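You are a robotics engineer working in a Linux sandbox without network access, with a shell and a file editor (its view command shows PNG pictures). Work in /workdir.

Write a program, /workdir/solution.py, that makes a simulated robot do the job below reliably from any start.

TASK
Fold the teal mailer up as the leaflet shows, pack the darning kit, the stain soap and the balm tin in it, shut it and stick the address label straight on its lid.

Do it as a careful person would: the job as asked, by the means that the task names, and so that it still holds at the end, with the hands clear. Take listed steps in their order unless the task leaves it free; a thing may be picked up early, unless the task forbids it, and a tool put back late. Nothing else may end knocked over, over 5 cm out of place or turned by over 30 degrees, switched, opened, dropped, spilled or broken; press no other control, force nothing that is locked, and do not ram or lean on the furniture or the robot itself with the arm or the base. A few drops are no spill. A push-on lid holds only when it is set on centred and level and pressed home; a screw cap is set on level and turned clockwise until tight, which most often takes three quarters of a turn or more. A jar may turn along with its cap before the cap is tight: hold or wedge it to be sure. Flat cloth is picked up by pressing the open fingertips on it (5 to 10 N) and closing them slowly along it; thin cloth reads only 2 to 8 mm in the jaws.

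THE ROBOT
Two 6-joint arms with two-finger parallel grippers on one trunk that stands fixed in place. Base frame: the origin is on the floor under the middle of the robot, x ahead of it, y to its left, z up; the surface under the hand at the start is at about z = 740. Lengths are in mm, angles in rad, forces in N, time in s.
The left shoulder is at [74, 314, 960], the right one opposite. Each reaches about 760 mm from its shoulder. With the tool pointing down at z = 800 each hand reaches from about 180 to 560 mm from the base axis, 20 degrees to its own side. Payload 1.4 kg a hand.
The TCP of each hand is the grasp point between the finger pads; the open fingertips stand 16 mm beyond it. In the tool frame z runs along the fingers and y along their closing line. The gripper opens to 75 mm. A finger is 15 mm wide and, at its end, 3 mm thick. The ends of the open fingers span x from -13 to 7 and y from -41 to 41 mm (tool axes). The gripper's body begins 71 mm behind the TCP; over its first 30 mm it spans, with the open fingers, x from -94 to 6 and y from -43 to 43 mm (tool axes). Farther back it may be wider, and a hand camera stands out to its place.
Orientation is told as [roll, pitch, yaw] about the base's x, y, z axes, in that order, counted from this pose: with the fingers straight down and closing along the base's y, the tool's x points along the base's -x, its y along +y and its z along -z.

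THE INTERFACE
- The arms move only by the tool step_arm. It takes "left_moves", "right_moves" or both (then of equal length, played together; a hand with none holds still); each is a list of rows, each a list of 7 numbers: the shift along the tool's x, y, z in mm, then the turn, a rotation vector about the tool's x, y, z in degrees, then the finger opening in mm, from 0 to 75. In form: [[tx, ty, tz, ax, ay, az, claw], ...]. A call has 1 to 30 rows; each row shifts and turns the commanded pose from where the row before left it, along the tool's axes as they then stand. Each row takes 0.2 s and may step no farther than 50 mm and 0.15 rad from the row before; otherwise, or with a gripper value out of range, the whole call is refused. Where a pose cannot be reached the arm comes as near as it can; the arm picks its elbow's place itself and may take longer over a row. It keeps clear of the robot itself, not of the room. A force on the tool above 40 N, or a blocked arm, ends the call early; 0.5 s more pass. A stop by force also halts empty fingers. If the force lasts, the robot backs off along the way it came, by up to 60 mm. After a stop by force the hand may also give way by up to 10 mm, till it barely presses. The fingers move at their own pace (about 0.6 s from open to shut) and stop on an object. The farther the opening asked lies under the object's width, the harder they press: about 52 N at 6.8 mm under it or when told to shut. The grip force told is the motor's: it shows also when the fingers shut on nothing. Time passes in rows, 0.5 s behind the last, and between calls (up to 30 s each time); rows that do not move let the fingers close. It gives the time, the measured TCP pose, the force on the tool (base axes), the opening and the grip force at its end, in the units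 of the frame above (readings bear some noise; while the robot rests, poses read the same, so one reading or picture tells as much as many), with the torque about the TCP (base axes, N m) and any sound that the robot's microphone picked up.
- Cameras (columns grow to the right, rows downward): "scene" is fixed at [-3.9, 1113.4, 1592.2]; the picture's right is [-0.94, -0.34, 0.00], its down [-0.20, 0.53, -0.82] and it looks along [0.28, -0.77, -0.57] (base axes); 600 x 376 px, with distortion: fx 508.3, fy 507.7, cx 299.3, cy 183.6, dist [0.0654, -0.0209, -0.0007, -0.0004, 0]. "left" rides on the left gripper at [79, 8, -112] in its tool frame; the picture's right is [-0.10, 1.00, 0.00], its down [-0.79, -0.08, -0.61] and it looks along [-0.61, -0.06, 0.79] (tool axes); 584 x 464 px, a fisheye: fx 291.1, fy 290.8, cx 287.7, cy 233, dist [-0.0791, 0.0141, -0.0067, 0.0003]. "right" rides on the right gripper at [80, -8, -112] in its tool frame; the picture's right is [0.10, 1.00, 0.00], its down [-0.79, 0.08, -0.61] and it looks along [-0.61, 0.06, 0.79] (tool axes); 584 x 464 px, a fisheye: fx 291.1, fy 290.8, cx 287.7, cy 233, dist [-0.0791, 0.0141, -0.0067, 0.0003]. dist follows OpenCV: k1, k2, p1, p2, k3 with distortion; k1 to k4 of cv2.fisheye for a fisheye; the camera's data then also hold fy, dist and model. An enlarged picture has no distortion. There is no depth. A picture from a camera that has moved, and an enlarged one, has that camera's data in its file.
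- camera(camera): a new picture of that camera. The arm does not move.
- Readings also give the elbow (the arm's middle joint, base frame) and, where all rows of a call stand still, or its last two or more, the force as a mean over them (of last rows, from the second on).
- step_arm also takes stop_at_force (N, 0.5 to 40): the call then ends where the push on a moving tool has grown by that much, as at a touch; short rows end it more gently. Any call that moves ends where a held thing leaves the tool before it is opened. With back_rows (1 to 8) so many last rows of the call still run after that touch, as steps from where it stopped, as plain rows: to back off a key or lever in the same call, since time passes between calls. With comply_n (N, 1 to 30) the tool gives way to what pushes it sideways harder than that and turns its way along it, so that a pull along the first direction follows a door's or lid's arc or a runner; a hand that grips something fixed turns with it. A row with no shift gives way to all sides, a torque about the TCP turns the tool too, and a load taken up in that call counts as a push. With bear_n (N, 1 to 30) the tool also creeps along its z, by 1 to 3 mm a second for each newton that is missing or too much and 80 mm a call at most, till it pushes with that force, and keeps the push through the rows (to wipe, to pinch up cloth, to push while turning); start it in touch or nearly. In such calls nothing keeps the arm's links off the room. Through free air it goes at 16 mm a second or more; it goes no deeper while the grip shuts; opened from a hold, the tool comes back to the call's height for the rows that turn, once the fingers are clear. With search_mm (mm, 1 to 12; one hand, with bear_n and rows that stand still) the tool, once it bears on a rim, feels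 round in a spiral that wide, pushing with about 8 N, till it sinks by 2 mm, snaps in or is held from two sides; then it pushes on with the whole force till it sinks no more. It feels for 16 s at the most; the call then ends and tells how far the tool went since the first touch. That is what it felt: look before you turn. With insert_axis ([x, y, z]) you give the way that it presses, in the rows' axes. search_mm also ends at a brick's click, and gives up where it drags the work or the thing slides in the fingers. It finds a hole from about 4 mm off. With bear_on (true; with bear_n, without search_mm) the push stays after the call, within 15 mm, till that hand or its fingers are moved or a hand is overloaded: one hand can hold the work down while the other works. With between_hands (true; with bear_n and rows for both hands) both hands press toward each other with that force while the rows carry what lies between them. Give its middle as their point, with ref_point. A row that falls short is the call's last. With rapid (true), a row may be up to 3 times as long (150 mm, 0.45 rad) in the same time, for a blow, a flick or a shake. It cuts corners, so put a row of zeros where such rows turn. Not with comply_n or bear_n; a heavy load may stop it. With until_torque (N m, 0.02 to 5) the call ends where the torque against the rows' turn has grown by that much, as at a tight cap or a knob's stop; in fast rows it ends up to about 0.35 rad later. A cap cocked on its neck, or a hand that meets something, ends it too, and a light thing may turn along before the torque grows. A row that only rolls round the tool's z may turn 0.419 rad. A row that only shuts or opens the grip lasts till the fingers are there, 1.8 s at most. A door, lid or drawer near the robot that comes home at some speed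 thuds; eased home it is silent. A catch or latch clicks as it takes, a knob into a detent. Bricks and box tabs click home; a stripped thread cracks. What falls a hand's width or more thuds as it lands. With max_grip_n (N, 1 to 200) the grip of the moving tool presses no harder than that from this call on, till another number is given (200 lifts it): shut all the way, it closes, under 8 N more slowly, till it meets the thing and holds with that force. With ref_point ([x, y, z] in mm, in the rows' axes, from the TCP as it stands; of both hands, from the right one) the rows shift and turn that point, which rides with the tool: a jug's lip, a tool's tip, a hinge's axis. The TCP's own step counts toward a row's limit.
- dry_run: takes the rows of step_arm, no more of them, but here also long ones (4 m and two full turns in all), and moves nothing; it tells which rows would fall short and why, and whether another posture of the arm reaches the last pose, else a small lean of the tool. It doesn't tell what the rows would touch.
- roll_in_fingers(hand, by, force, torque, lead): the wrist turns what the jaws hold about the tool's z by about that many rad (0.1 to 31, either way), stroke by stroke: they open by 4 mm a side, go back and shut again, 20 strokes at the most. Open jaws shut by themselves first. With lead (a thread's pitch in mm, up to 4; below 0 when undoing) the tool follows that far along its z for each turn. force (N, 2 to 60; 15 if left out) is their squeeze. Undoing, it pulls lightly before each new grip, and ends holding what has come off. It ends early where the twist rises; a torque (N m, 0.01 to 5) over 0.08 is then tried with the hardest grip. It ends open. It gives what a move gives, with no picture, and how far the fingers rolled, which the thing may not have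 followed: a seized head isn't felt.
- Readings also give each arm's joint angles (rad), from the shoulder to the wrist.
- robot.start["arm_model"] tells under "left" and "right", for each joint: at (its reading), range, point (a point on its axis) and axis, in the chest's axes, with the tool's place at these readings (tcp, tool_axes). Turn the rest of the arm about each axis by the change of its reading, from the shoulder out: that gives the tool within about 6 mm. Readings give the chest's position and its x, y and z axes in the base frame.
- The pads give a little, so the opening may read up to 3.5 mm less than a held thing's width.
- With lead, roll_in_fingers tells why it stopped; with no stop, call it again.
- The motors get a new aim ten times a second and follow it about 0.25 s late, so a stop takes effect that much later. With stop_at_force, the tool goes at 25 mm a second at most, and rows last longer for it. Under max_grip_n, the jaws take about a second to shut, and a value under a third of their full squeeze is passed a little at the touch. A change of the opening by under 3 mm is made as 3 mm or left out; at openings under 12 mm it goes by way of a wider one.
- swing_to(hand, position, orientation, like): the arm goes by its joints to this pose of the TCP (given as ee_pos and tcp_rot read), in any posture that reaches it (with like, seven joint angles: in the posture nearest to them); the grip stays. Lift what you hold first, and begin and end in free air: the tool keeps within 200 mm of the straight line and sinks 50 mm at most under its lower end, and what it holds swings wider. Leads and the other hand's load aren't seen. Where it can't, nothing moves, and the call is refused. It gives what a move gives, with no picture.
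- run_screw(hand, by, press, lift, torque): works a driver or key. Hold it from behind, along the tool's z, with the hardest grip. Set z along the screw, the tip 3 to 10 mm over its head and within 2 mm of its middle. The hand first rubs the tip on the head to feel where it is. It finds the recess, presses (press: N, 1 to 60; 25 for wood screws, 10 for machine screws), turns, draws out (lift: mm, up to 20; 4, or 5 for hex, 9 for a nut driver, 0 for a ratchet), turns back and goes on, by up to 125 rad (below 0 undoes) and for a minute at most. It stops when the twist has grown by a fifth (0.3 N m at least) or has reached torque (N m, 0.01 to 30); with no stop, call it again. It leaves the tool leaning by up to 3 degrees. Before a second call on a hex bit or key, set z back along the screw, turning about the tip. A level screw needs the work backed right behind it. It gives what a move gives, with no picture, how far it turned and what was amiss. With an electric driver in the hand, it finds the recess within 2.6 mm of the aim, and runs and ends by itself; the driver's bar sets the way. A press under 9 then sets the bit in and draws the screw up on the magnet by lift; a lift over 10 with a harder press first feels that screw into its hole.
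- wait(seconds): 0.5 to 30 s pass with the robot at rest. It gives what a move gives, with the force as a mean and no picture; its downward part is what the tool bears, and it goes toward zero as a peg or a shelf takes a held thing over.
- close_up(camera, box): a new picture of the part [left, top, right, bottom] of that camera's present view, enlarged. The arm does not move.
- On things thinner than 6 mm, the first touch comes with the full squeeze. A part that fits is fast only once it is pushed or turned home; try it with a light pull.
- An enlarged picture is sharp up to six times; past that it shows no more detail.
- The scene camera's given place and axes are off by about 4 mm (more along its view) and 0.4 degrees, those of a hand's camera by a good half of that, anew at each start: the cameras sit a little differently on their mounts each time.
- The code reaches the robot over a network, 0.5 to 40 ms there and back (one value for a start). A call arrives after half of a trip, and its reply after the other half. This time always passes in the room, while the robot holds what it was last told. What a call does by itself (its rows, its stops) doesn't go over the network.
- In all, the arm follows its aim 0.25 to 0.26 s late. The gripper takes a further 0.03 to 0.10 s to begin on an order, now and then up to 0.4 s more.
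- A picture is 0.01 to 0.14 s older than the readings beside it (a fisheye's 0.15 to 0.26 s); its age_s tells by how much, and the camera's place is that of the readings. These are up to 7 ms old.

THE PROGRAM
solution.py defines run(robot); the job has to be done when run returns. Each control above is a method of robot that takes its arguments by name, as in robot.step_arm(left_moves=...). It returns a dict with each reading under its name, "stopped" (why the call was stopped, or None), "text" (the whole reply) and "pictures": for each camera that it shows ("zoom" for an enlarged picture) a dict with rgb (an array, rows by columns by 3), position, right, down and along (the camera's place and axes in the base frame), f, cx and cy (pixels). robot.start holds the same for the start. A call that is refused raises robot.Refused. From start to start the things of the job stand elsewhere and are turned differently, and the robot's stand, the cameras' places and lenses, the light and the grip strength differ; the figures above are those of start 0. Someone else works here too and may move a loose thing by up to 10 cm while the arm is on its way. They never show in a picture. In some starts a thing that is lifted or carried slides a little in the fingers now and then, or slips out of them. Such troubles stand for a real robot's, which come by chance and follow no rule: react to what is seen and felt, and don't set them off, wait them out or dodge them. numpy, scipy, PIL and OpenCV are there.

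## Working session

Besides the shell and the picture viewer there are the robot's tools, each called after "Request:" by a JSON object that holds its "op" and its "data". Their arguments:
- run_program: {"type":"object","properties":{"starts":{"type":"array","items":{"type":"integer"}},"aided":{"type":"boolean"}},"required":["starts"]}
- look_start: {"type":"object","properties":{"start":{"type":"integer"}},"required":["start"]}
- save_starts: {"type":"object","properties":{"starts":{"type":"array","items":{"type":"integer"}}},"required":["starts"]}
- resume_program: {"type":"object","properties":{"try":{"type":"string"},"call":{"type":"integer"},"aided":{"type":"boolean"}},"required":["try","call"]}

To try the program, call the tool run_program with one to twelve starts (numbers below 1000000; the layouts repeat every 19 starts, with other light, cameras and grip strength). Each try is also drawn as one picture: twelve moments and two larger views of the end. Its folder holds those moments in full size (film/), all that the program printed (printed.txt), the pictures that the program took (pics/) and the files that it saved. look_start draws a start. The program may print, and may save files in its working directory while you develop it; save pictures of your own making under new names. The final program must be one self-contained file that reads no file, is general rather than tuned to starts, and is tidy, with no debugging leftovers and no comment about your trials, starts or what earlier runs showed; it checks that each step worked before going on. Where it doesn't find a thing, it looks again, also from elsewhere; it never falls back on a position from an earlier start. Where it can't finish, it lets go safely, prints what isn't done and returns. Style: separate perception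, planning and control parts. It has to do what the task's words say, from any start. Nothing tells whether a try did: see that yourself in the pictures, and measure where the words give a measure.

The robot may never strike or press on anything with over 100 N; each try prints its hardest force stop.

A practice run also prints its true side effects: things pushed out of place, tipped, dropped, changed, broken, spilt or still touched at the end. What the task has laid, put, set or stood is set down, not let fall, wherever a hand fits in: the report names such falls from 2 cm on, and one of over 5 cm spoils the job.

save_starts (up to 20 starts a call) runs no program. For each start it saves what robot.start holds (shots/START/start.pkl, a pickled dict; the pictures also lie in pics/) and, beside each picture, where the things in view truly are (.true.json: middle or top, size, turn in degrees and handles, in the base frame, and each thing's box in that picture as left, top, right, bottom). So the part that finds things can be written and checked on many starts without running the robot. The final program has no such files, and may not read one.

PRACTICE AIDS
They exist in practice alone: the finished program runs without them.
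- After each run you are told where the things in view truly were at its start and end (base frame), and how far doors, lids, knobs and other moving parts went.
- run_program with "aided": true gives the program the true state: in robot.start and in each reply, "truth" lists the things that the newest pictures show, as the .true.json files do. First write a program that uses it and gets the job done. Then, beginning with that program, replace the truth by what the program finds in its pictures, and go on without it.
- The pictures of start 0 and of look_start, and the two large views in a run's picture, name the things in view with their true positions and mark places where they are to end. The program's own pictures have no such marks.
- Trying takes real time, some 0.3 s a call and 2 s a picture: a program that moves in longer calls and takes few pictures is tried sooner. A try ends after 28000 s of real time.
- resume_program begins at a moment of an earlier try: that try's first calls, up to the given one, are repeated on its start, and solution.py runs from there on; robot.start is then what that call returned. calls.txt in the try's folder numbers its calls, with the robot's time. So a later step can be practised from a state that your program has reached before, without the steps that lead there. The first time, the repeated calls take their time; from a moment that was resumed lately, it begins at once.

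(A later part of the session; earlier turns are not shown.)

```bash
cd /workdir && cat src/body.py src/stages.py offline.py
```

```text
import numpy as np
from geom import *

BEAM = (pose((55, 0, 821)), vec(106, 428, 26))
POST = (pose((-50, 0, 1200)), vec(55, 55, 400))
TABLE_TOP = (pose((600, 0, TABLE - 100)), vec(700, 1200, 100))
FINGER = np.array([(0, 10, 6), (-7, -2, 8), (1, -2, 6)]
                  + [(x, z, t / 2) for z, back, t in ((-15, -30, 10), (-28, -46, 13), (-42, -66, 17), (-58, -90, 22))
                     for x in np.linspace(7 - t / 2, back + t / 2, (7 - back) // t + 1)])
PALM = np.array([(x, y, -86, 16) for x in (-80, -56, -32, -9) for y in (-28, 0, 28)]
                + [(-44, 0, z, 31) for z in (-100, -120, -143, -166)]
                + [(25, 0, -100, 6), (50, 0, -106, 8), (79, 0, -112, 20)], float)
FINGER_BALLS, HAND_BALLS = 2 * len(FINGER), 2 * len(FINGER) + len(PALM)
UPPER_ARM_BALLS = 6


def hand_balls(opening):
    """Balls (x, y, z, radius) that cover the hand, in the tool's frame."""
    x, z, r = FINGER.T
    y = opening / 2 + r * np.where(z > -10, 0.3, 0.85)
    return np.vstack([np.c_[x, y, z, r], np.c_[x, -y, z, r], PALM])


def arm_balls(arm, q, opening, calibrated=True):
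    """Balls that cover the hand and arm, for a stack of postures: where they truly are, or where the robot takes them to be."""
    calibration = arm.calibration * calibrated
    T, P, A = arm.chain.frames(np.atleast_2d(q) + np.radians(calibration[:6]))
    hand = hand_balls(opening)
    hand_centres = hand[:, :3] @ T[:, :3, :3].transpose(0, 2, 1) + T[:, None, :3, 3]
    wrist = T[:, :3, :3] @ vec(-44, 0, -166) + T[:, :3, 3]
    motor = A[:, 4] * np.sign(A[0, 4] @ np.cross(A[0, 3], P[0, 3] - wrist[0]))
    links = ([(wrist + motor * s, 31) for s in (38, 68)]
             + [(wrist + (P[:, 3] - wrist) * s, 34) for s in (0.5, 1)]
             + [(P[:, 3] + (P[:, 2] - P[:, 3]) * s, 36) for s in np.linspace(0.14, 1, 7)]
             + [(P[:, 2] + (P[:, 1] - P[:, 2]) * s, 40) for s in np.linspace(0, 0.9, UPPER_ARM_BALLS)])
    centres = np.concatenate([hand_centres, np.stack([c for c, _ in links], 1)], 1)
    radii = np.r_[hand[:, 3], [r for _, r in links]]
    return np.concatenate([apply(arm.foot(calibration), centres),
                           np.broadcast_to(radii[:, None], centres.shape[:2] + (1,))], -1)


def clear_of_blocks(balls, blocks):
    """For each posture, the least distance of its balls from any of the blocks."""
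    least = np.full(len(balls), np.inf)
    for T, half in blocks:
        p = np.abs((balls[..., :3] - T[:3, 3]) @ T[:3, :3]) - half
        outside = np.maximum(p, 0)
        d = np.sqrt((outside * outside).sum(-1)) + np.minimum(p.max(-1), 0) - balls[..., 3]
        least = np.minimum(least, d.min(-1))
    return least


def clear_of_balls(balls, others):
    """For each posture, the least distance of its balls from those of the other arm."""
    a, b = balls[..., :3], others[..., :3]
    square = (a * a).sum(-1)[:, :, None] + (b * b).sum(-1)[:, None] - 2 * a @ b.transpose(0, 2, 1)
    return (np.sqrt(np.maximum(square, 0)) - balls[:, :, None, 3] - others[:, None, :, 3]).min((1, 2))


def clear_of_robot(arm, q, opening):
    """Room (mm) that the motors' aims leave to the joint limits, to a stretched elbow, to the stand and to the upper arm."""
    lower, upper = np.split(arm_balls(arm, q, opening, calibrated=False), [-UPPER_ARM_BALLS], 1)
    return np.min([60 * np.minimum(arm.chain.margin(q), q[:, 2] - 0.4) + 6, clear_of_blocks(lower, [BEAM, POST]) - 8,
                   clear_of_balls(lower[:, :HAND_BALLS], upper) - 14], 0)


def taken_up(arm, q, aim, opening):
    """Balls round an arm where it is and where its motors aim; the robot keeps the other arm off the latter."""
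    return np.concatenate([arm_balls(arm, q, opening), arm_balls(arm, aim, opening, calibrated=False)[:, FINGER_BALLS:]], 1)


class Router:
    """Finds ways through free air, as straight lines in the joints."""

    def __init__(self, arm, opening, other_balls, blocks):
        self.arm, self.opening, self.others, self.blocks = arm, opening, other_balls, blocks + [TABLE_TOP]
        self.wanted = None

    def clearance(self, q):
        q = np.atleast_2d(q)
        balls = arm_balls(self.arm, q, self.opening)
        return np.min([clear_of_blocks(balls, self.blocks), clear_of_robot(self.arm, q, self.opening) + 6,
                       clear_of_balls(balls, self.others) - 10], 0)

    def distance(self, a, b):
        return np.linalg.norm((a - b) * (450, 450, 350, 220, 180, 110))

    def is_free(self, a, b, ends):
        """Whether the line keeps its distance, which may shrink toward the ends of the way."""
        q = np.linspace(a, b, 2 + int(self.distance(a, b) / 18))
        wanted = np.full(len(q), self.wanted)
        for end, room in ends:
            wanted = np.minimum(wanted, [room - 3 + 0.08 * self.distance(p, end) for p in q])
        return (self.clearance(q) >= wanted).all()

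    def route(self, start, goal, extra=0.0):
        """Postures from start to goal, the goal included, with extra room; two trees grow toward each other."""
        self.wanted = 22.0 + extra
        ends = [(q, self.clearance(q)[0]) for q in (start, goal)]
        if self.is_free(start, goal, ends):
            return [goal]
        random = np.random.default_rng(0)
        trees = [[[start]], [[goal]]]
        for k in range(900):
            grown, facing = trees[k % 2], trees[1 - k % 2]
            path = grown[int(random.integers(len(grown))) if k % 4 > 1 else 0]
            T = self.arm.true_at(path[-1])
            step = random.normal(size=3) * 60 + (0, 0, 50) - T[:3, 2] * random.uniform(0, 90)
            q = self.arm.posture(shifted(T, step) @ pose(R=exp_rot(random.normal(size=3) * 0.25)))
            if q is None:
                continue
            q += (facing[0][0] - q) * random.uniform(0, 0.5) * (k % 3 == 0)
            if self.clearance(q)[0] < self.wanted or not self.is_free(path[-1], q, ends):
                continue
            grown.append(path + [q])
            for other in sorted(facing, key=lambda p: self.distance(p[-1], q) + 60 * len(p))[:3]:
                if self.is_free(q, other[-1], ends):
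                    joined = grown[-1] + other[::-1]
                    return self.shortened(joined[::-1] if k % 2 else joined, ends)
        raise Trouble(f'the {self.arm.name} arm finds no free way')

    def shortened(self, path, ends):
        kept, i = [], 0
        while i < len(path) - 1:
            i = next(j for j in range(len(path) - 1, i, -1) if j == i + 1 or self.is_free(path[i], path[j], ends))
            kept.append(path[i])
        return kept
import numpy as np
from geom import *
from mailer import *
from body import *
from plans import *
from room import *

WALLS_UP = {'front': 88, 'back': 88, 'left back ear': -35, 'right back ear': -35}


def side_done(hand):
    return {f'{hand} {part}': 90 for part in ('front ear', 'back ear', 'outer', 'top', 'inner')}


BOX_UP = WALLS_UP | side_done('left') | side_done('right')


def postures_for(arm, ways):
    """The postures along ways, the motors' aims for them and the widest opening; None where one of them is too far."""
    ways = [w for w in ways if w.T is not None]
    postures = [arm.posture(w.T) for w in ways]
    if any(q is None for q in postures):
        return None
    aims = [q + arm.lead(q, w.push) if w.push is not None and w.push.any() else q for q, w in zip(postures, ways)]
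    return np.array(postures), np.array(aims), max(w.opening or 0 for w in ways)


def outline_balls(mailer):
    points = [apply(T, np.linspace(outline, np.roll(outline, -1, 0), 4)[:-1].reshape(-1, 3))
              for T, (_, _, _, outline) in zip(mailer.poses(), PANELS.values())]
    points = np.vstack(points)
    return np.c_[points, np.full(len(points), 4.0)][None]


class Stage:
    """A part of the job, as far as it matters for where the mailer has to lie.

    Each scene names the folds and the ways of one hand or both; two hands have equally many ways, or one has only one.
    """

    def __init__(self, nominal, *scenes):
        self.nominal = vec(*nominal)
        self.scenes = [(Mailer(np.eye(4), folds), ways) for folds, ways in scenes]
        self.shapes = [(outline_balls(mailer), mailer.blocks()[2:5]) for mailer, _ in self.scenes]

    def outline(self, T, index=0):
        balls = self.shapes[index][0]
        return np.concatenate([apply(T, balls[..., :3]), balls[..., 3:]], -1)

    def balls(self, arms, T):
        """All that the arms and the mailer take up."""
        found = [self.outline(T, i) for i in range(len(self.scenes))]
        for hand, local in (part for _, ways in self.scenes for part in ways.items()):
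            if postures := postures_for(arms[hand], placed(T, hand, local)):
                found.append(arm_balls(arms[hand], *postures[::2]))
        return np.vstack([balls.reshape(-1, 4) for balls in found])

    def room(self, arms, T, blocks, floor=-np.inf):
        """The least room (mm) that is left anywhere with the mailer at T; gives up early under floor."""
        least = np.inf
        for index, (_, ways) in enumerate(self.scenes):
            least = min(least, clear_of_blocks(self.outline(T, index), blocks)[0] - 6)
            lid, others = [(T @ B, half) for B, half in self.shapes[index][1]], None
            for hand, local in ways.items():
                arm, postures = arms[hand], postures_for(arms[hand], placed(T, hand, local))
                if postures is None:
                    return -300.0
                q, aims, opening = postures
                balls = arm_balls(arm, q, opening)
                least = min(least, clear_of_robot(arm, aims, opening).min(), clear_of_blocks(balls, blocks).min() - 4,
                            clear_of_blocks(balls[:, HAND_BALLS:], lid).min() + 4)
                if others is not None:
                    least = min(least, clear_of_balls(balls, others).min() - 20)
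                others = taken_up(arm, *postures) if len(q) == 1 else balls
            if least < floor:
                break
        return least

    def place(self, arms, blocks, start, allowed=None):
        """The pose near the nominal one that leaves enough room, also on the way there from start."""
        here = vec(*start[:2, 3], heading(start))
        room_here = clear_of_blocks(self.outline(start), blocks)[0]

        def merit(p, best=-np.inf):
            T = lying(*p)
            cost = 0.04 * np.linalg.norm((p - self.nominal) * (1, 1, 3))
            if allowed is not None and not allowed(T):
                return -np.inf
            swept = np.concatenate([self.outline(lying(*(here + s * (p - here)))) for s in (0.2, 0.4, 0.6, 0.8)])
            on_the_way = clear_of_blocks(swept, blocks).min() + max(0, 14 - room_here)
            return min(self.room(arms, T, blocks, best + cost), on_the_way, 14) - cost

        random = np.random.default_rng(0)
        best = max((merit(p), i, p) for i, p in enumerate((self.nominal, here)))
        for k in range(0 if best[0] > 13 else 260):
            centre, width = (self.nominal, 1.0) if k < 90 else (best[2], 0.5 - 0.0017 * k)
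            p = centre + random.normal(size=3) * (50, 60, 16) * width
            best = max(best, (merit(p, best[0]), k + 2, p))
        return lying(*best[2])


def flat(*groups):
    return [way for group in groups for way in group]


def side_scenes(hand, hold, folds):
    """The scenes in which a hand folds the ears and rolls the wall on its side, while the other one holds."""
    other = OTHER[hand]
    ears = flat(*ear_ways('front')[:2], *ear_ways('back')[:2])[::2]
    wall = flat(under_flap_ways(hand), *raise_flap_ways(), roll_ways()[::2], [wall_way(15, 20), wall_top_way(70, 20)])
    return [(folds, {other: [hold], hand: ears}), (folds, {other: [hold], hand: wall}),
            (folds, {other: [Way(tipped_for(hand) @ hold.T)]})]


def tipped_for(hand):
    """How the holding hand tips the mailer to lift this hand's flap, in the holding hand's mirrored frame."""
    return pose((8, 0, 46)) if hand == 'left' else hinge((0, 104.5, 0), EX, -12)


def holding(way, force):
    return Way(way.T, way.opening, (0, 0, -force))


def make_stages():
    wing_in, wing_twist, wing_out = wing_twist_ways()
    wing = flat(wing_in, wing_twist[1::2], wing_out[-1:], wing_fold_ways()[0][:1], wing_fold_ways()[1][1::2])
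    knee = knee_ways(44, 42)
    packing = [Way(spot @ item_way(leans[0], z).T, 56) for spot, leans in PACKING.values() for z in (0, 80)]
    return {
        'drag': Stage((0, 0, 0), ({}, {hand: drag_ways()[::2] for hand in SIDE})),
        'scoop': Stage((332, 10, 13),
                       ({}, {'right': backstop_ways()[3:4], 'left': scoop_ways()}),
                       ({}, {'right': pin_base_ways()[3:],
                             'left': [raise_lid_way(a) for a in (10, 35, 65, 80)] + [lid_way(82, 8)]})),
        'upright': Stage((415, 5, 14),
                         ({'back': 62}, {'left': [Way(pose((8, 0, 0)) @ lid_way(62, 4).T), lid_way(106, 8)]})),
        'back': Stage((425, 5, -20),
                      ({'back': 141, 'lid': 7}, {'left': [lid_way(141, 7), lid_way(154, 1)],
                                                 'right': [press_back_way(138, 50), press_back_way(154, force=30)]})),
        'front': Stage((400, 10, 33),
                       ({'back': 88}, {'left': [lid_way(74, tilt=26)] * 2 + [lid_way(84, tilt=7), lid_way(88)],
                                       'right': [Way(rocked(26) @ front_way(0, 24, back=back).T, 75) for back in (70, 0)]
                                       + [Way(rocked(7) @ front_way(65).T), front_way(88)]})),
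        'left': Stage((400, 10, -6), *side_scenes('left', holding(front_way(90), 14), WALLS_UP)),
        'right': Stage((400, 62, 8), *side_scenes('right', holding(wall_hold_way(), 14), WALLS_UP | side_done('left'))),
        'pack': Stage((400, 100, -10), (BOX_UP, {'left': packing + [wall_hold_way(), wall_hold_way(100)]})),
        'tuck': Stage((428, 88, -10), (BOX_UP, {'left': [holding(wall_hold_way(), 22)], 'right': flat(*tuck_twist_ways())})),
        'shut': Stage((402, 0, 0),
                      (BOX_UP | {'tuck': 45}, {'left': [holding(wall_hold_way(), 18)], 'right': wing}),
                      (BOX_UP | {'tuck': 45}, {'right': [wing_way(3, 178, 0)], 'left': wing}),
                      (BOX_UP | {'tuck': 45, 'lid': 44}, {'right': [wing_way(44, 178, 0)], 'left': flat(*knee[:2])}),
                      (BOX_UP | {'tuck': 114, 'lid': 44}, {'left': knee[2][:1], 'right': wing_release_ways(44)[2:]}),
                      (BOX_UP | {'tuck': 100, 'lid': 70}, {'left': knee[2][1:] + lid_down_ways()[2:3] + [press_lid_way(90)]})),
    }


STAGES = make_stages()


def can_drag(start, goal):
    """The fingertips in the back corners can only pull the blank toward its front."""
    corners = [(64, 160, 0), (64, -160, 0)]
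    pull = (apply(start, corners) - apply(goal, corners)) @ unit(start[:3, 0] + goal[:3, 0])
    return np.allclose(start, goal, atol=0.01) or pull.min() > -3 and pull.max() > 5


def room_for(arms, hand, ways, blocks):
    """The least room (mm) that one hand has along ways, with the other one far off."""
    arm, postures = arms[hand], postures_for(arms[hand], ways)
    if postures is None:
        return -300.0
    q, aims, opening = postures
    return min(clear_of_robot(arm, aims, opening).min(), clear_of_blocks(arm_balls(arm, q, opening), blocks).min() + 2)


def best_grip(arms, name, T, leans, blocks):
    """The lean and yaw of the left hand that suit an item at T best, or None."""
    turns = range(0, 360, 15) if name == 'balm tin' else (0, 180, 14, -14, 166, 194)
    best = 0, None
    for rank, lean in enumerate(leans):
        for yaw in turns:
            ways = placed(T, 'left', [item_way(lean, z, ITEMS[name][1] + 22, yaw) for z in (0, 65)])
            room = room_for(arms, 'left', ways, blocks)
            merit = min(room, 20) + 20 - 2 * rank - (0 if name == 'balm tin' else abs(wrap(yaw, 180)) / 2)
            if room > 0 and merit > best[0]:
                best = merit, (lean, yaw)
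    return best[1]


def best_label_grip(arms, room):
    """The right hand's grip on the label that leaves most room, both at the feeder and over the lid."""
    def merit(grip):
        pick = room_for(arms, 'right', placed(room.label, 'left', flat(*pick_label_ways(grip))), [TABLE_TOP])
        lay = room_for(arms, 'right', placed(room.mailer.T @ LABEL_ON_LID, 'left', flat(*lay_label_ways(grip))), room.fixed())
        return min(pick, lay, 20) - abs(grip[0] - 47) / 10 - abs(grip[1] + 10) / 10
    grip = max(((pitch, turn, side) for pitch in (47, 55, 62) for turn in range(-30, 60, 10) for side in (-1, 1)), key=merit)
    if merit(grip) < -12:
        raise Trouble('the label is out of reach')
    return grip


def place_for_scoop(arms, blocks, start):
    def allowed(goal):
        return np.allclose(start, goal, atol=0.01) or can_drag(start, goal) and STAGES['drag'].room(arms, goal, blocks) > 0
    return STAGES['scoop'].place(arms, blocks, start, allowed)


def plan_places(arms, room):
    """The mailer's pose for each stage, and balls round all that the work takes up."""
    T, places = room.mailer.T, {}
    busy = [STAGES['drag'].balls(arms, T)]
    for name, stage in STAGES.items():
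        if name != 'drag':
            goal = place_for_scoop(arms, room.fixed(), T) if name == 'scoop' else stage.place(arms, room.fixed(), T)
            busy += [stage.balls(arms, goal)] + [stage.outline(blend(T, goal, s))[0] for s in (0, 0.25, 0.5, 0.75)]
            places[name] = T = goal
    return places, np.vstack(busy)


def parking_spot(arms, room, name, lean, busy):
    """A spot on the bare table for an item that is held with this lean."""
    foot, best = arms['left'].chain.point[0], (-np.inf, None)
    busy, blocks = busy[busy[:, 2] - busy[:, 3] < TABLE + 60][None], room.fixed() + room.loose(name)
    for distance in range(280, 560, 30):
        for yaw in range(-12, 60, 5):
            T = lying(*(foot + distance * vec(cosd(yaw), sind(yaw), 0))[:2], yaw)
            footprint = apply(T, np.vstack([rectangle((size, size)) for size in (40, 100)]))
            if footprint[:, 0].min() < room.near or not is_bare(room.table, footprint):
                continue
            ways = placed(T, 'left', [item_way(a, 0, 75) for a in (lean, PACKING[name][1][0])])
            merit = min(clear_of_blocks(busy, [item_block(name, T)])[0] - 10, room_for(arms, 'left', ways, blocks),
                        clear_of_blocks(np.r_[T[:3, 3], 45][None, None], blocks)[0], 25)
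            best = max(best, (merit - abs(distance - 420) / 40, T), key=lambda option: option[0])
    if best[1] is None:
        raise Trouble(f'there is no free spot for the {name}')
    return best[1]
import sys,pickle,glob,numpy as np,cv2
sys.path.insert(0,'/workdir/src')
from things import *; from room import *; from arms import *
np.set_printoptions(precision=1,suppress=True,linewidth=220)
def view_of(d,table=None):
    v=View(dict(rgb=d['rgb'],right=d['pose'][:3,0],down=d['pose'][:3,1],along=d['pose'][:3,2],position=d['pose'][:3,3],f=d['f'][0],fy=d['f'][1],cx=d['centre'][0],cy=d['centre'][1],dist=d['dist'],model='fisheye' if d['fisheye'] else ''))
    v.clear=np.float32(d['clear']); v.name=d['name']; v.table=None if table is None else table.get(v.name); return v
def rundir(n): return glob.glob('/workdir/runs/%03d_*'%n)[0]
def load(run,index):
    s=pickle.load(open(glob.glob(f'/workdir/runs/{run}/state%02d.pkl'%index)[0],'rb')); A={h:Arm(h,s['start']) for h in SIDE}
    for h,v in s['arms'].items(): vars(A[h]).update(v)
    r=Room(); vars(r).update(s['room']); r.mailer=Mailer(*s['mailer']); return A,r,s
```

```bash
cd /workdir && cat src/plans.py
```

```text
import numpy as np
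from geom import *
from mailer import *
from things import *


class Way:
    """A waypoint: the tool's true pose, its opening and the force it exerts; what is left out stays as it was."""

    def __init__(self, T=None, opening=None, push=None):
        self.T, self.opening, self.push = T, opening, None if push is None else np.array(push, float)

    def after(self, last):
        return Way(last.T if self.T is None else self.T, last.opening if self.opening is None else self.opening,
                   last.push if self.push is None else self.push)

    def toward(self, other, share):
        return Way(blend(self.T, other.T, share), self.opening + share * (other.opening - self.opening),
                   self.push + share * (other.push - self.push))


# Ways are laid out in the mailer's frame for a hand that works on its left side; placed() mirrors them for the right.
UPRIGHT = tool_axes(-EZ, -EX)
NO_PUSH = (0, 0, 0)


def placed(T, hand, ways):
    """Ways in the base frame, from ways in the frame T."""
    if isinstance(ways, Way):
        return placed(T, hand, [ways])[0]
    S = np.diag([1.0, SIDE[hand], 1, 1])
    return [Way(None if w.T is None else T @ S @ w.T @ S, w.opening,
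                None if w.push is None else T[:3, :3] @ S[:3, :3] @ w.push) for w in ways]


def tip_at(point, R, x=0.0, y=0.0, back=0.0):
    """The tool's pose that puts the point (x, y) of its fingertips' plane at a place, or so far back from it."""
    return pose(point, R) @ pose((-x, -y, -TIP - back))


def slanted(forward=0.0, inward=0.0, yaw=0.0):
    """The upright tool, turned by yaw and then with its fingers pointing forward and toward the mailer's middle."""
    return rot(EX, -inward) @ rot(EY, -forward) @ rot(EZ, -yaw) @ UPRIGHT


def on_panel(name, folds, x, y, under=0.0):
    """A point of the flat blank after folding; under is its distance from the card's middle on the outer side."""
    return apply(panel_pose(name, folds), (x, y, CARD / 2 - under))


def drag_ways():
    """A fingertip goes down into the corner between the side flap and the back ear, pulls there, and leaves."""
    R = tool_axes((0.3, -0.05, -1), (-0.87, 0.5, 0))
    points = (84, 172, 60), (84, 172, 15), (84, 172, -6), (70, 163, -6), (62, 162, -6), (80, 170, 0), (90, 172, 50)
    return [Way(tip_at(p, R), 0) for p in points]


def scoop_ways():
    """The outer finger pushes the wing's edge up by friction, turns its flat side under it and slides in."""
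    def way(y, z, tilt, twist=0, yaw=10):
        R = rot(EZ, -yaw) @ rot(EX, -tilt) @ rot(EY, -twist) @ UPRIGHT
        return Way(tip_at((203, 150 + y, z), R, -6, 37.5), 75)
    return [way(18, 45, 12), way(13, 8, 12), way(13, -12, 12), way(-16, -10, 12),
            way(-16, 19, 12), way(-16, 19, 12, 32), way(-16, 19, 56, 32), way(-32, 12, 58, 10, -12)]


def backstop_ways():
    """A fingertip at the other wing's edge, which keeps the blank from sliding while it is scooped."""
    return [Way(tip_at((203, 150 + y, z), slanted(22, 5), 7, -3), 0)
            for y, z in ((18, 45), (13, 8), (13, -8), (-14, -6), (13, 5), (13, 45))]


def pin_base_ways(x=0.0):
    """A fingertip holds the base down, x behind its middle."""
    R = tool_axes((0.12, -0.05, -1), (0.24 - x / 130, 0.97, 0))
    return [Way(tip_at((x, 58, z), R), 0, (0, 0, -force)) for z, force in ((45, 0), (12, 0), (2, 0), (2, 18))]


def raise_lid_way(angle, back=0.0):
    """The outer finger under the lid, with lid and back wall at an angle."""
    turn, slope = np.interp(angle, (30, 90), (-12, 28)), np.interp(angle, (0, 70, 100), (32, 10, 0))
    y, depth = (np.interp(angle, (10, 20), pair) for pair in ((115, 76), (32, 14)))
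    R = rot(EZ, -turn) @ rot(EX, slope - 90) @ UPRIGHT
    point = (np.interp(angle, (10, 60), (197, 194)), y, -1.5 - depth * np.tan(np.radians(slope)))
    return Way(panel_pose('back', {'back': angle}) @ tip_at(point, R, 0, 17.5, back), 35)


LID_GRIP = tip_at((194, 76, 0), rot(EZ, -33) @ rot(EX, -90) @ UPRIGHT)


def lid_way(back, lid=0.0, grip=LID_GRIP, tilt=0.0, opening=0.0, push=NO_PUSH):
    """The lid pinched from the side; tilt rocks the mailer backward, so that its front comes off the table."""
    return Way(rocked(tilt) @ panel_pose('lid', {'back': back, 'lid': lid}) @ grip, opening, push)


def rocked(tilt):
    return hinge((112, 0, 0), EY, tilt)


def press_back_way(angle, under=0.0, force=0.0):
    """A fingertip on the outside of the back wall, which leans in over the base."""
    R = tool_axes((0.05, -0.21, -1), (-0.82, 0.57, 0))
    return Way(tip_at(on_panel('back', {'back': angle}, 120, 40, under + 1.5), R), 0, (-0.25 * force, 0, -force))


def front_way(angle, slope=0.0, opening=0.0, back=0.0, push=NO_PUSH):
    """The front wall pinched near one end."""
    R = rot(EY, slope) @ tool_axes((cosd(30), -sind(30), 0), EY)
    return Way(panel_pose('front', {'front': angle}) @ tip_at((-94, 66, CARD / 2), R, back=back), opening, push)


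def ear_way(wall, angle, reach=42.0, z=14.0, off=7.0):
    """A fingertip on the outside of an ear of the upright front or back wall."""
    if wall == 'front':
        s, R = -1, tool_axes((0.176, -0.839, -1), (-0.94, 0.342, 0))
    else:
        yaw, forward, inward = (np.interp(angle, (35, 90, 110, 130, 150, 165), values) for values in (
            (0, 42, 52, 54, 60, 72), (15, 21, 24, 38, 48, 48), (52, 46, 48, 52, 50, 43)))
        s, R = 1, rot(EY, -forward) @ slanted(0, inward, -yaw)
    point = (s * (64 - reach * sind(angle) + off * cosd(angle)), 100 + reach * cosd(angle) + off * sind(angle), z)
    return Way(tip_at(point, R), 0)


def ear_ways(wall):
    """The ways to an ear, through its fold (far beyond square, since it springs back) and away again."""
    if wall == 'front':
        approach = [ear_way(wall, -45, 90, 90), ear_way(wall, -45, 75, 30), ear_way(wall, -45, 54)]
        fold = [ear_way(wall, a) for a in (-10, 20, 50, 75, 100, 125, 145, 165)]
    else:
        round_it = [Way(tip_at(p, slanted(15, 52)), 0)
                    for p in ((60, 230, 60), (138, 190, 25), (135, 135, 12), (100, 138, 12), (72, 143, 12))]
        approach = round_it[:3]
        fold = round_it[3:] + [ear_way(wall, a, z=12 if a < 40 else 14) for a in (15, 35, 50, 75, 100, 125, 145, 162)]
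    away = [ear_way(wall, a) for a in (135, 110, 85)] + [ear_way(wall, 70, off=15), ear_way(wall, 70, 60, 70, 70)]
    return approach, fold, away


def flap_point(outer, inner, reach, under):
    """A point on the outside of the inner wall; inner is the sum of the two creases on the wall's top."""
    folds = {'left outer': outer, 'left top': inner / 2, 'left inner': inner / 2}
    return on_panel('left inner', folds, 0, 178 + reach, under + 1.5)


def flap_push(angle, force):
    return 0, -force * sind(angle), force * cosd(angle)


def under_flap_ways(hand):
    """The outer finger goes under the side flap, while the other hand tips the mailer."""
    R, (x, low) = rot(EZ, 15) @ slanted(10, 52), ((-28, 12) if hand == 'left' else (-10, 33))
    return [Way(tip_at(p, R, 0, 37.5), 75) for p in ((x, 270, 100), (x, 262, low), (x, 225, low), (-14, 198, 33))]


def raise_flap_ways():
    """The ways that break the outer wall's crease, and those that lead away."""
    def way(outer, tilt, x, reach, forward, force):
        R = rot(EY, -forward) @ slanted(0, tilt)
        return Way(tip_at(flap_point(outer, 0, reach, 2) + (x, 0, 0), R, 0, 37.5), 75, flap_push(outer, force))
    return ([way(22, 55, -12, 27, 10, 2), way(36, 55, -14, 25, 12, 3), way(55, 44, -22, 30, 24, 2),
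             way(72, 32, -25, 35, 24, 2), way(92, 24, -25, 35, 24, 2)],
            [way(70, 35, -25, 40, 24, 0), way(45, 48, -25, 45, 24, 0), way(36, 50, -25, 110, 10, 0)])


def roll_ways(outer=34.0):
    """The inner finger rolls the flap over the ears, till the jaws straddle the double wall."""
    def way(outer, inner, tilt, opening, force, reach, under=3, forward=22):
        point = flap_point(outer, inner, reach, under) + (-20, 0, 0)
        return Way(tip_at(point, slanted(forward, tilt), 0, -opening / 2), opening, flap_push(outer + inner, force))
    return [way(outer, 0, 42, 0, 0, 95, forward=15), way(outer + 2, 0, 42, 0, 0, 42, forward=15),
            way(55, 0, 36, 20, 2, 42, forward=20), way(75, 0, 25, 50, 2, 44), way(92, 0, 15, 75, 2, 45),
            way(92, 30, 8, 75, 4, 45), way(92, 65, 0, 75, 4, 45), way(92, 100, -7, 75, 4, 45, 1),
            way(91, 130, -7, 66, 3, 48, 0), way(90, 156, -3, 36, 2, 48, 0)]


def wall_way(z, opening=None, push=NO_PUSH, x=-20.0, y=99.5, forward=22.0):
    """The jaws over the double side wall."""
    return Way(tip_at((x, y, z), slanted(forward)), opening, push)


def wall_top_way(z, force=0.0, y=96.5):
    """A fingertip across the top of the double wall."""
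    return Way(tip_at((-5, y, z), slanted(15, 0, -90)), 0, (0, 0, -force))


def wall_hold_way(z=35.0, opening=None):
    return wall_way(z, opening, x=-22, forward=33)


def tuck_twist_way(lid, tuck, lean, opening=10.0, back=0.0):
    """The tuck flap between the fingers, whose tips lie at its crease."""
    point = on_panel('tuck', {'back': 90, 'lid': lid, 'tuck': tuck}, 257, 30)
    return Way(tip_at(point, rot(EY, -lean) @ rot(EX, -30) @ tool_axes(-EZ, EY), back=back), opening)


def tuck_twist_ways():
    way = tuck_twist_way
    return ([way(0, 0, 10, 40, 70), way(0, 0, 10, 40), way(0, 0, 8, 14)],
            [way(-3, 20, 28), way(-6, 50, 54), way(-10, 75, 75), way(-12, 95, 93)],
            [way(-5, 70, 68), way(0, 50, 52, 30), way(0, 50, 52, 30, 85)])


def wing_twist_ways():
    """The wing between the fingers, whose tips lie at its crease: the ways in, through the twist and out."""
    def way(angle, lead=0, opening=10, back=0):
        T, pitch = panel_pose('left wing', {'back': 90, 'left wing': angle}), np.interp(angle, (0, 70), (30, 17))
        R = T[:3, :3] @ rot(EX, lead) @ tool_axes((-sind(pitch), -cosd(pitch), 0), -EX)
        return Way(tip_at(apply(T, (198.5, 102, CARD / 2)), R, back=back), opening)
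    return ([way(0, 0, 45, 80), way(0, 0, 45)], [way(0), way(20, 6), way(55, 6), way(90, 7)],
            [way(50), way(48, 0, 30), way(48, 0, 30, 80)])


def wing_way(lid, wing, opening, force=0.0, down=0.0, under=3.0, back=0.0):
    """One finger on the outside of the wing and the other behind the lid; shut, they lay the wing on the lid."""
    folds = {'back': 90, 'lid': lid, 'left wing': wing}
    L, low = panel_pose('lid', folds)[:3, :3], np.clip(lid / 55, 0, 1)
    pitch = 24 + 21 * low
    R = rot(EY, 3) @ L @ rot(EX, -10 * low) @ tool_axes((-sind(pitch), -cosd(pitch), 0), EX)
    point = on_panel('left wing', folds, 216.5, 92 + np.interp(wing, (130, 178), (40, 34)), under)
    push = (0, panel_pose('left wing', folds)[1, 2] * force, -down)
    return Way(tip_at(point, R, 0, np.sign(R[:, 1] @ L[:, 2]) * opening / 2, back), opening, push)


def wing_fold_ways(wing=48.0):
    return ([wing_way(3, wing - 3, 50, under=15, back=45), wing_way(3, wing - 3, 50, under=15), wing_way(3, wing, 50, under=10)],
            [wing_way(3, *w) for w in ((65, 58, 1.5), (90, 60, 3), (110, 56, 4), (130, 42, 4), (155, 22, 2), (178, 0, 0))])


def wing_release_ways(lid):
    return [wing_way(lid, *w) for w in ((155, 24), (130, 46), (100, 62), (80, 62))] + [wing_way(lid, 80, 62, back=60)]


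def lower_lid_way(lid, inward, down):
    way = wing_way(lid, 178, 0, down=down)
    return Way(way.T, 0, way.push - inward * vec(cosd(lid), 0, sind(lid)))


def across_lid(lean):
    return rot(EY, -lean) @ rot(EX, -22) @ tool_axes(-EZ, EY)


def knee_way(lid, tuck, opening, lean, force=0.0, down=0.0, up=0.0):
    """One finger on the outside of the tuck flap and the other behind the lid."""
    folds, R = {'back': 90, 'lid': lid, 'tuck': tuck}, across_lid(lean)
    push = panel_pose('tuck', folds)[:3, 2] * force - down * EZ
    return Way(tip_at(on_panel('tuck', folds, 295, 25, 3) + up * EZ, R, 0, -np.sign(R[0, 1]) * opening / 2), opening, push)


def knee_grip_way(lid, tuck=114.0, down=4.0, along=62.0):
    """The jaws across the corner between the tuck flap and the lid, with the rear finger so far along the lid."""
    folds = {'back': 90, 'lid': lid, 'tuck': tuck}
    span = on_panel('tuck', folds, 295, 0, 3) - on_panel('lid', folds, 132.5 + along, 0, 3)
    return knee_way(lid, tuck, np.linalg.norm(span), -np.degrees(np.arctan2(span[2], -span[0])), down=down)


def knee_ways(lid, tuck):
    """The ways to the tuck flap of the half lowered lid, those that fold it, and those that lead it into the box."""
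    return ([knee_way(lid, tuck, 72, 0, up=up) for up in (50, 8)],
            [knee_way(lid, *w) for w in ((55, 72, 0, 2), (75, 75, 0, 3.5), (95, 75, -2, 5), (110, 72, -5, 5.5))],
            [knee_grip_way(a) for a in (lid, 52, 60, 68)])


def press_lid_way(lid, opening=0.0, force=0.0, under=3.0, lean=10.0, along=100.0):
    """The rear finger on the lid, so far along it."""
    R = across_lid(lean)
    point = on_panel('lid', {'back': 90, 'lid': lid}, 132.5 + along, 25, under)
    return Way(tip_at(point, R, 0, np.sign(R[0, 1]) * opening / 2), opening, (0, 0, -force))


def lid_down_ways():
    """The front finger lets the tuck flap go, while the rear one pushes the lid on down."""
    return [press_lid_way(lid, 75, force, under, lean, 62) for lid, force, under, lean in (
        (73, 6, 3, 4), (82, 9, 3, -6), (90, 13, 3, -10), (90, 0, 3, -10), (90, 0, 50, -5))]


LID_TOP = 70.0
# In the order of packing: where the item is set down in the box, and the hand's leans that fit in there.
PACKING = {'darning kit': (pose((0, 30, CARD)), (27, 23, 32)),
           'stain soap': (pose((0, -26, CARD)), (27, 23, 32)),
           'balm tin': (pose((8, -4, CARD + 4), rot(EZ, -70) @ rot(EX, 10)), (20, 16, 25))}
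CLEAR_OF_WINGS = 76.0


def item_way(lean, z, opening=None, yaw=0.0):
    """The jaws across an item, in the item's frame, with the item z above its place."""
    return Way(tip_at((0, 0, z + 3 + 7 * abs(sind(lean))), rot(EZ, yaw) @ slanted(lean)), opening)


def shove_ways(y, width):
    """The shut fingertips go down beside an item that lies at y in the box, and push it toward its wall."""
    start, end = abs(y) - width / 2 - 15, CLEAR_OF_WINGS - width - 4
    points = (start, 90), (start, 30), (start, CARD + 2), (end, CARD + 2), (end - 10, 12), (end - 14, 90)
    return [Way(tip_at((3, np.sign(y) * p, z), slanted(27)), 0) for p, z in points]


def rake_ways(size, lean):
    """The parted fingertips go down behind an item and draw it nearer; x runs away from the arm."""
    points = (size + 22, 60), (size + 22, 6), (size - 95, 6), (size - 75, 50)
    return [Way(tip_at((x, 0, z), slanted(lean)), 26) for x, z in points]


LABEL_BITE = 14.0
LAY_PITCH = 40.0
LABEL_ON_LID = pose((2, 0, LID_TOP - 1))


def label_way(grip, inside, z, opening=None):
    """The fingertips so far inside the label's near end, in the label's frame; grip is (pitch, turn, camera's side)."""
    pitch, turn, side = grip
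    R = rot(EY, pitch) @ rot(EZ, turn) @ tool_axes(EX, side * EY)
< truncated lines 310-323 >
...BEL[0] - LABEL_BITE
    arc = [label_way(grip, LABEL[0] - np.sqrt(free ** 2 - min(z, 53) ** 2) + 2, z) for z in (90, 60, 48, 36, 22, 9)]
    return arc, [label_way(grip, LABEL_BITE, 9, 10), label_way(grip, -12, 8), label_way(grip, -14, 45)]


def held_label(grip):
    """The pose of a well held label in the tool's frame."""
    return inv(label_way((0, *grip[1:]), LABEL_BITE, 0).T)


def hold_label_way(z, force=0.0):
    """A fingertip on the label's far end, clear of the hand that lays it."""
    return Way(tip_at((30, 8, z), rot(EX, -35) @ slanted(-10, 0, -90)), 0, (0, 0, -force))


def smooth_label_way(x, y, z, force=0.0):
    return Way(tip_at((x, y, z), slanted(12, 12)), 0, (0, 0, -force))
```

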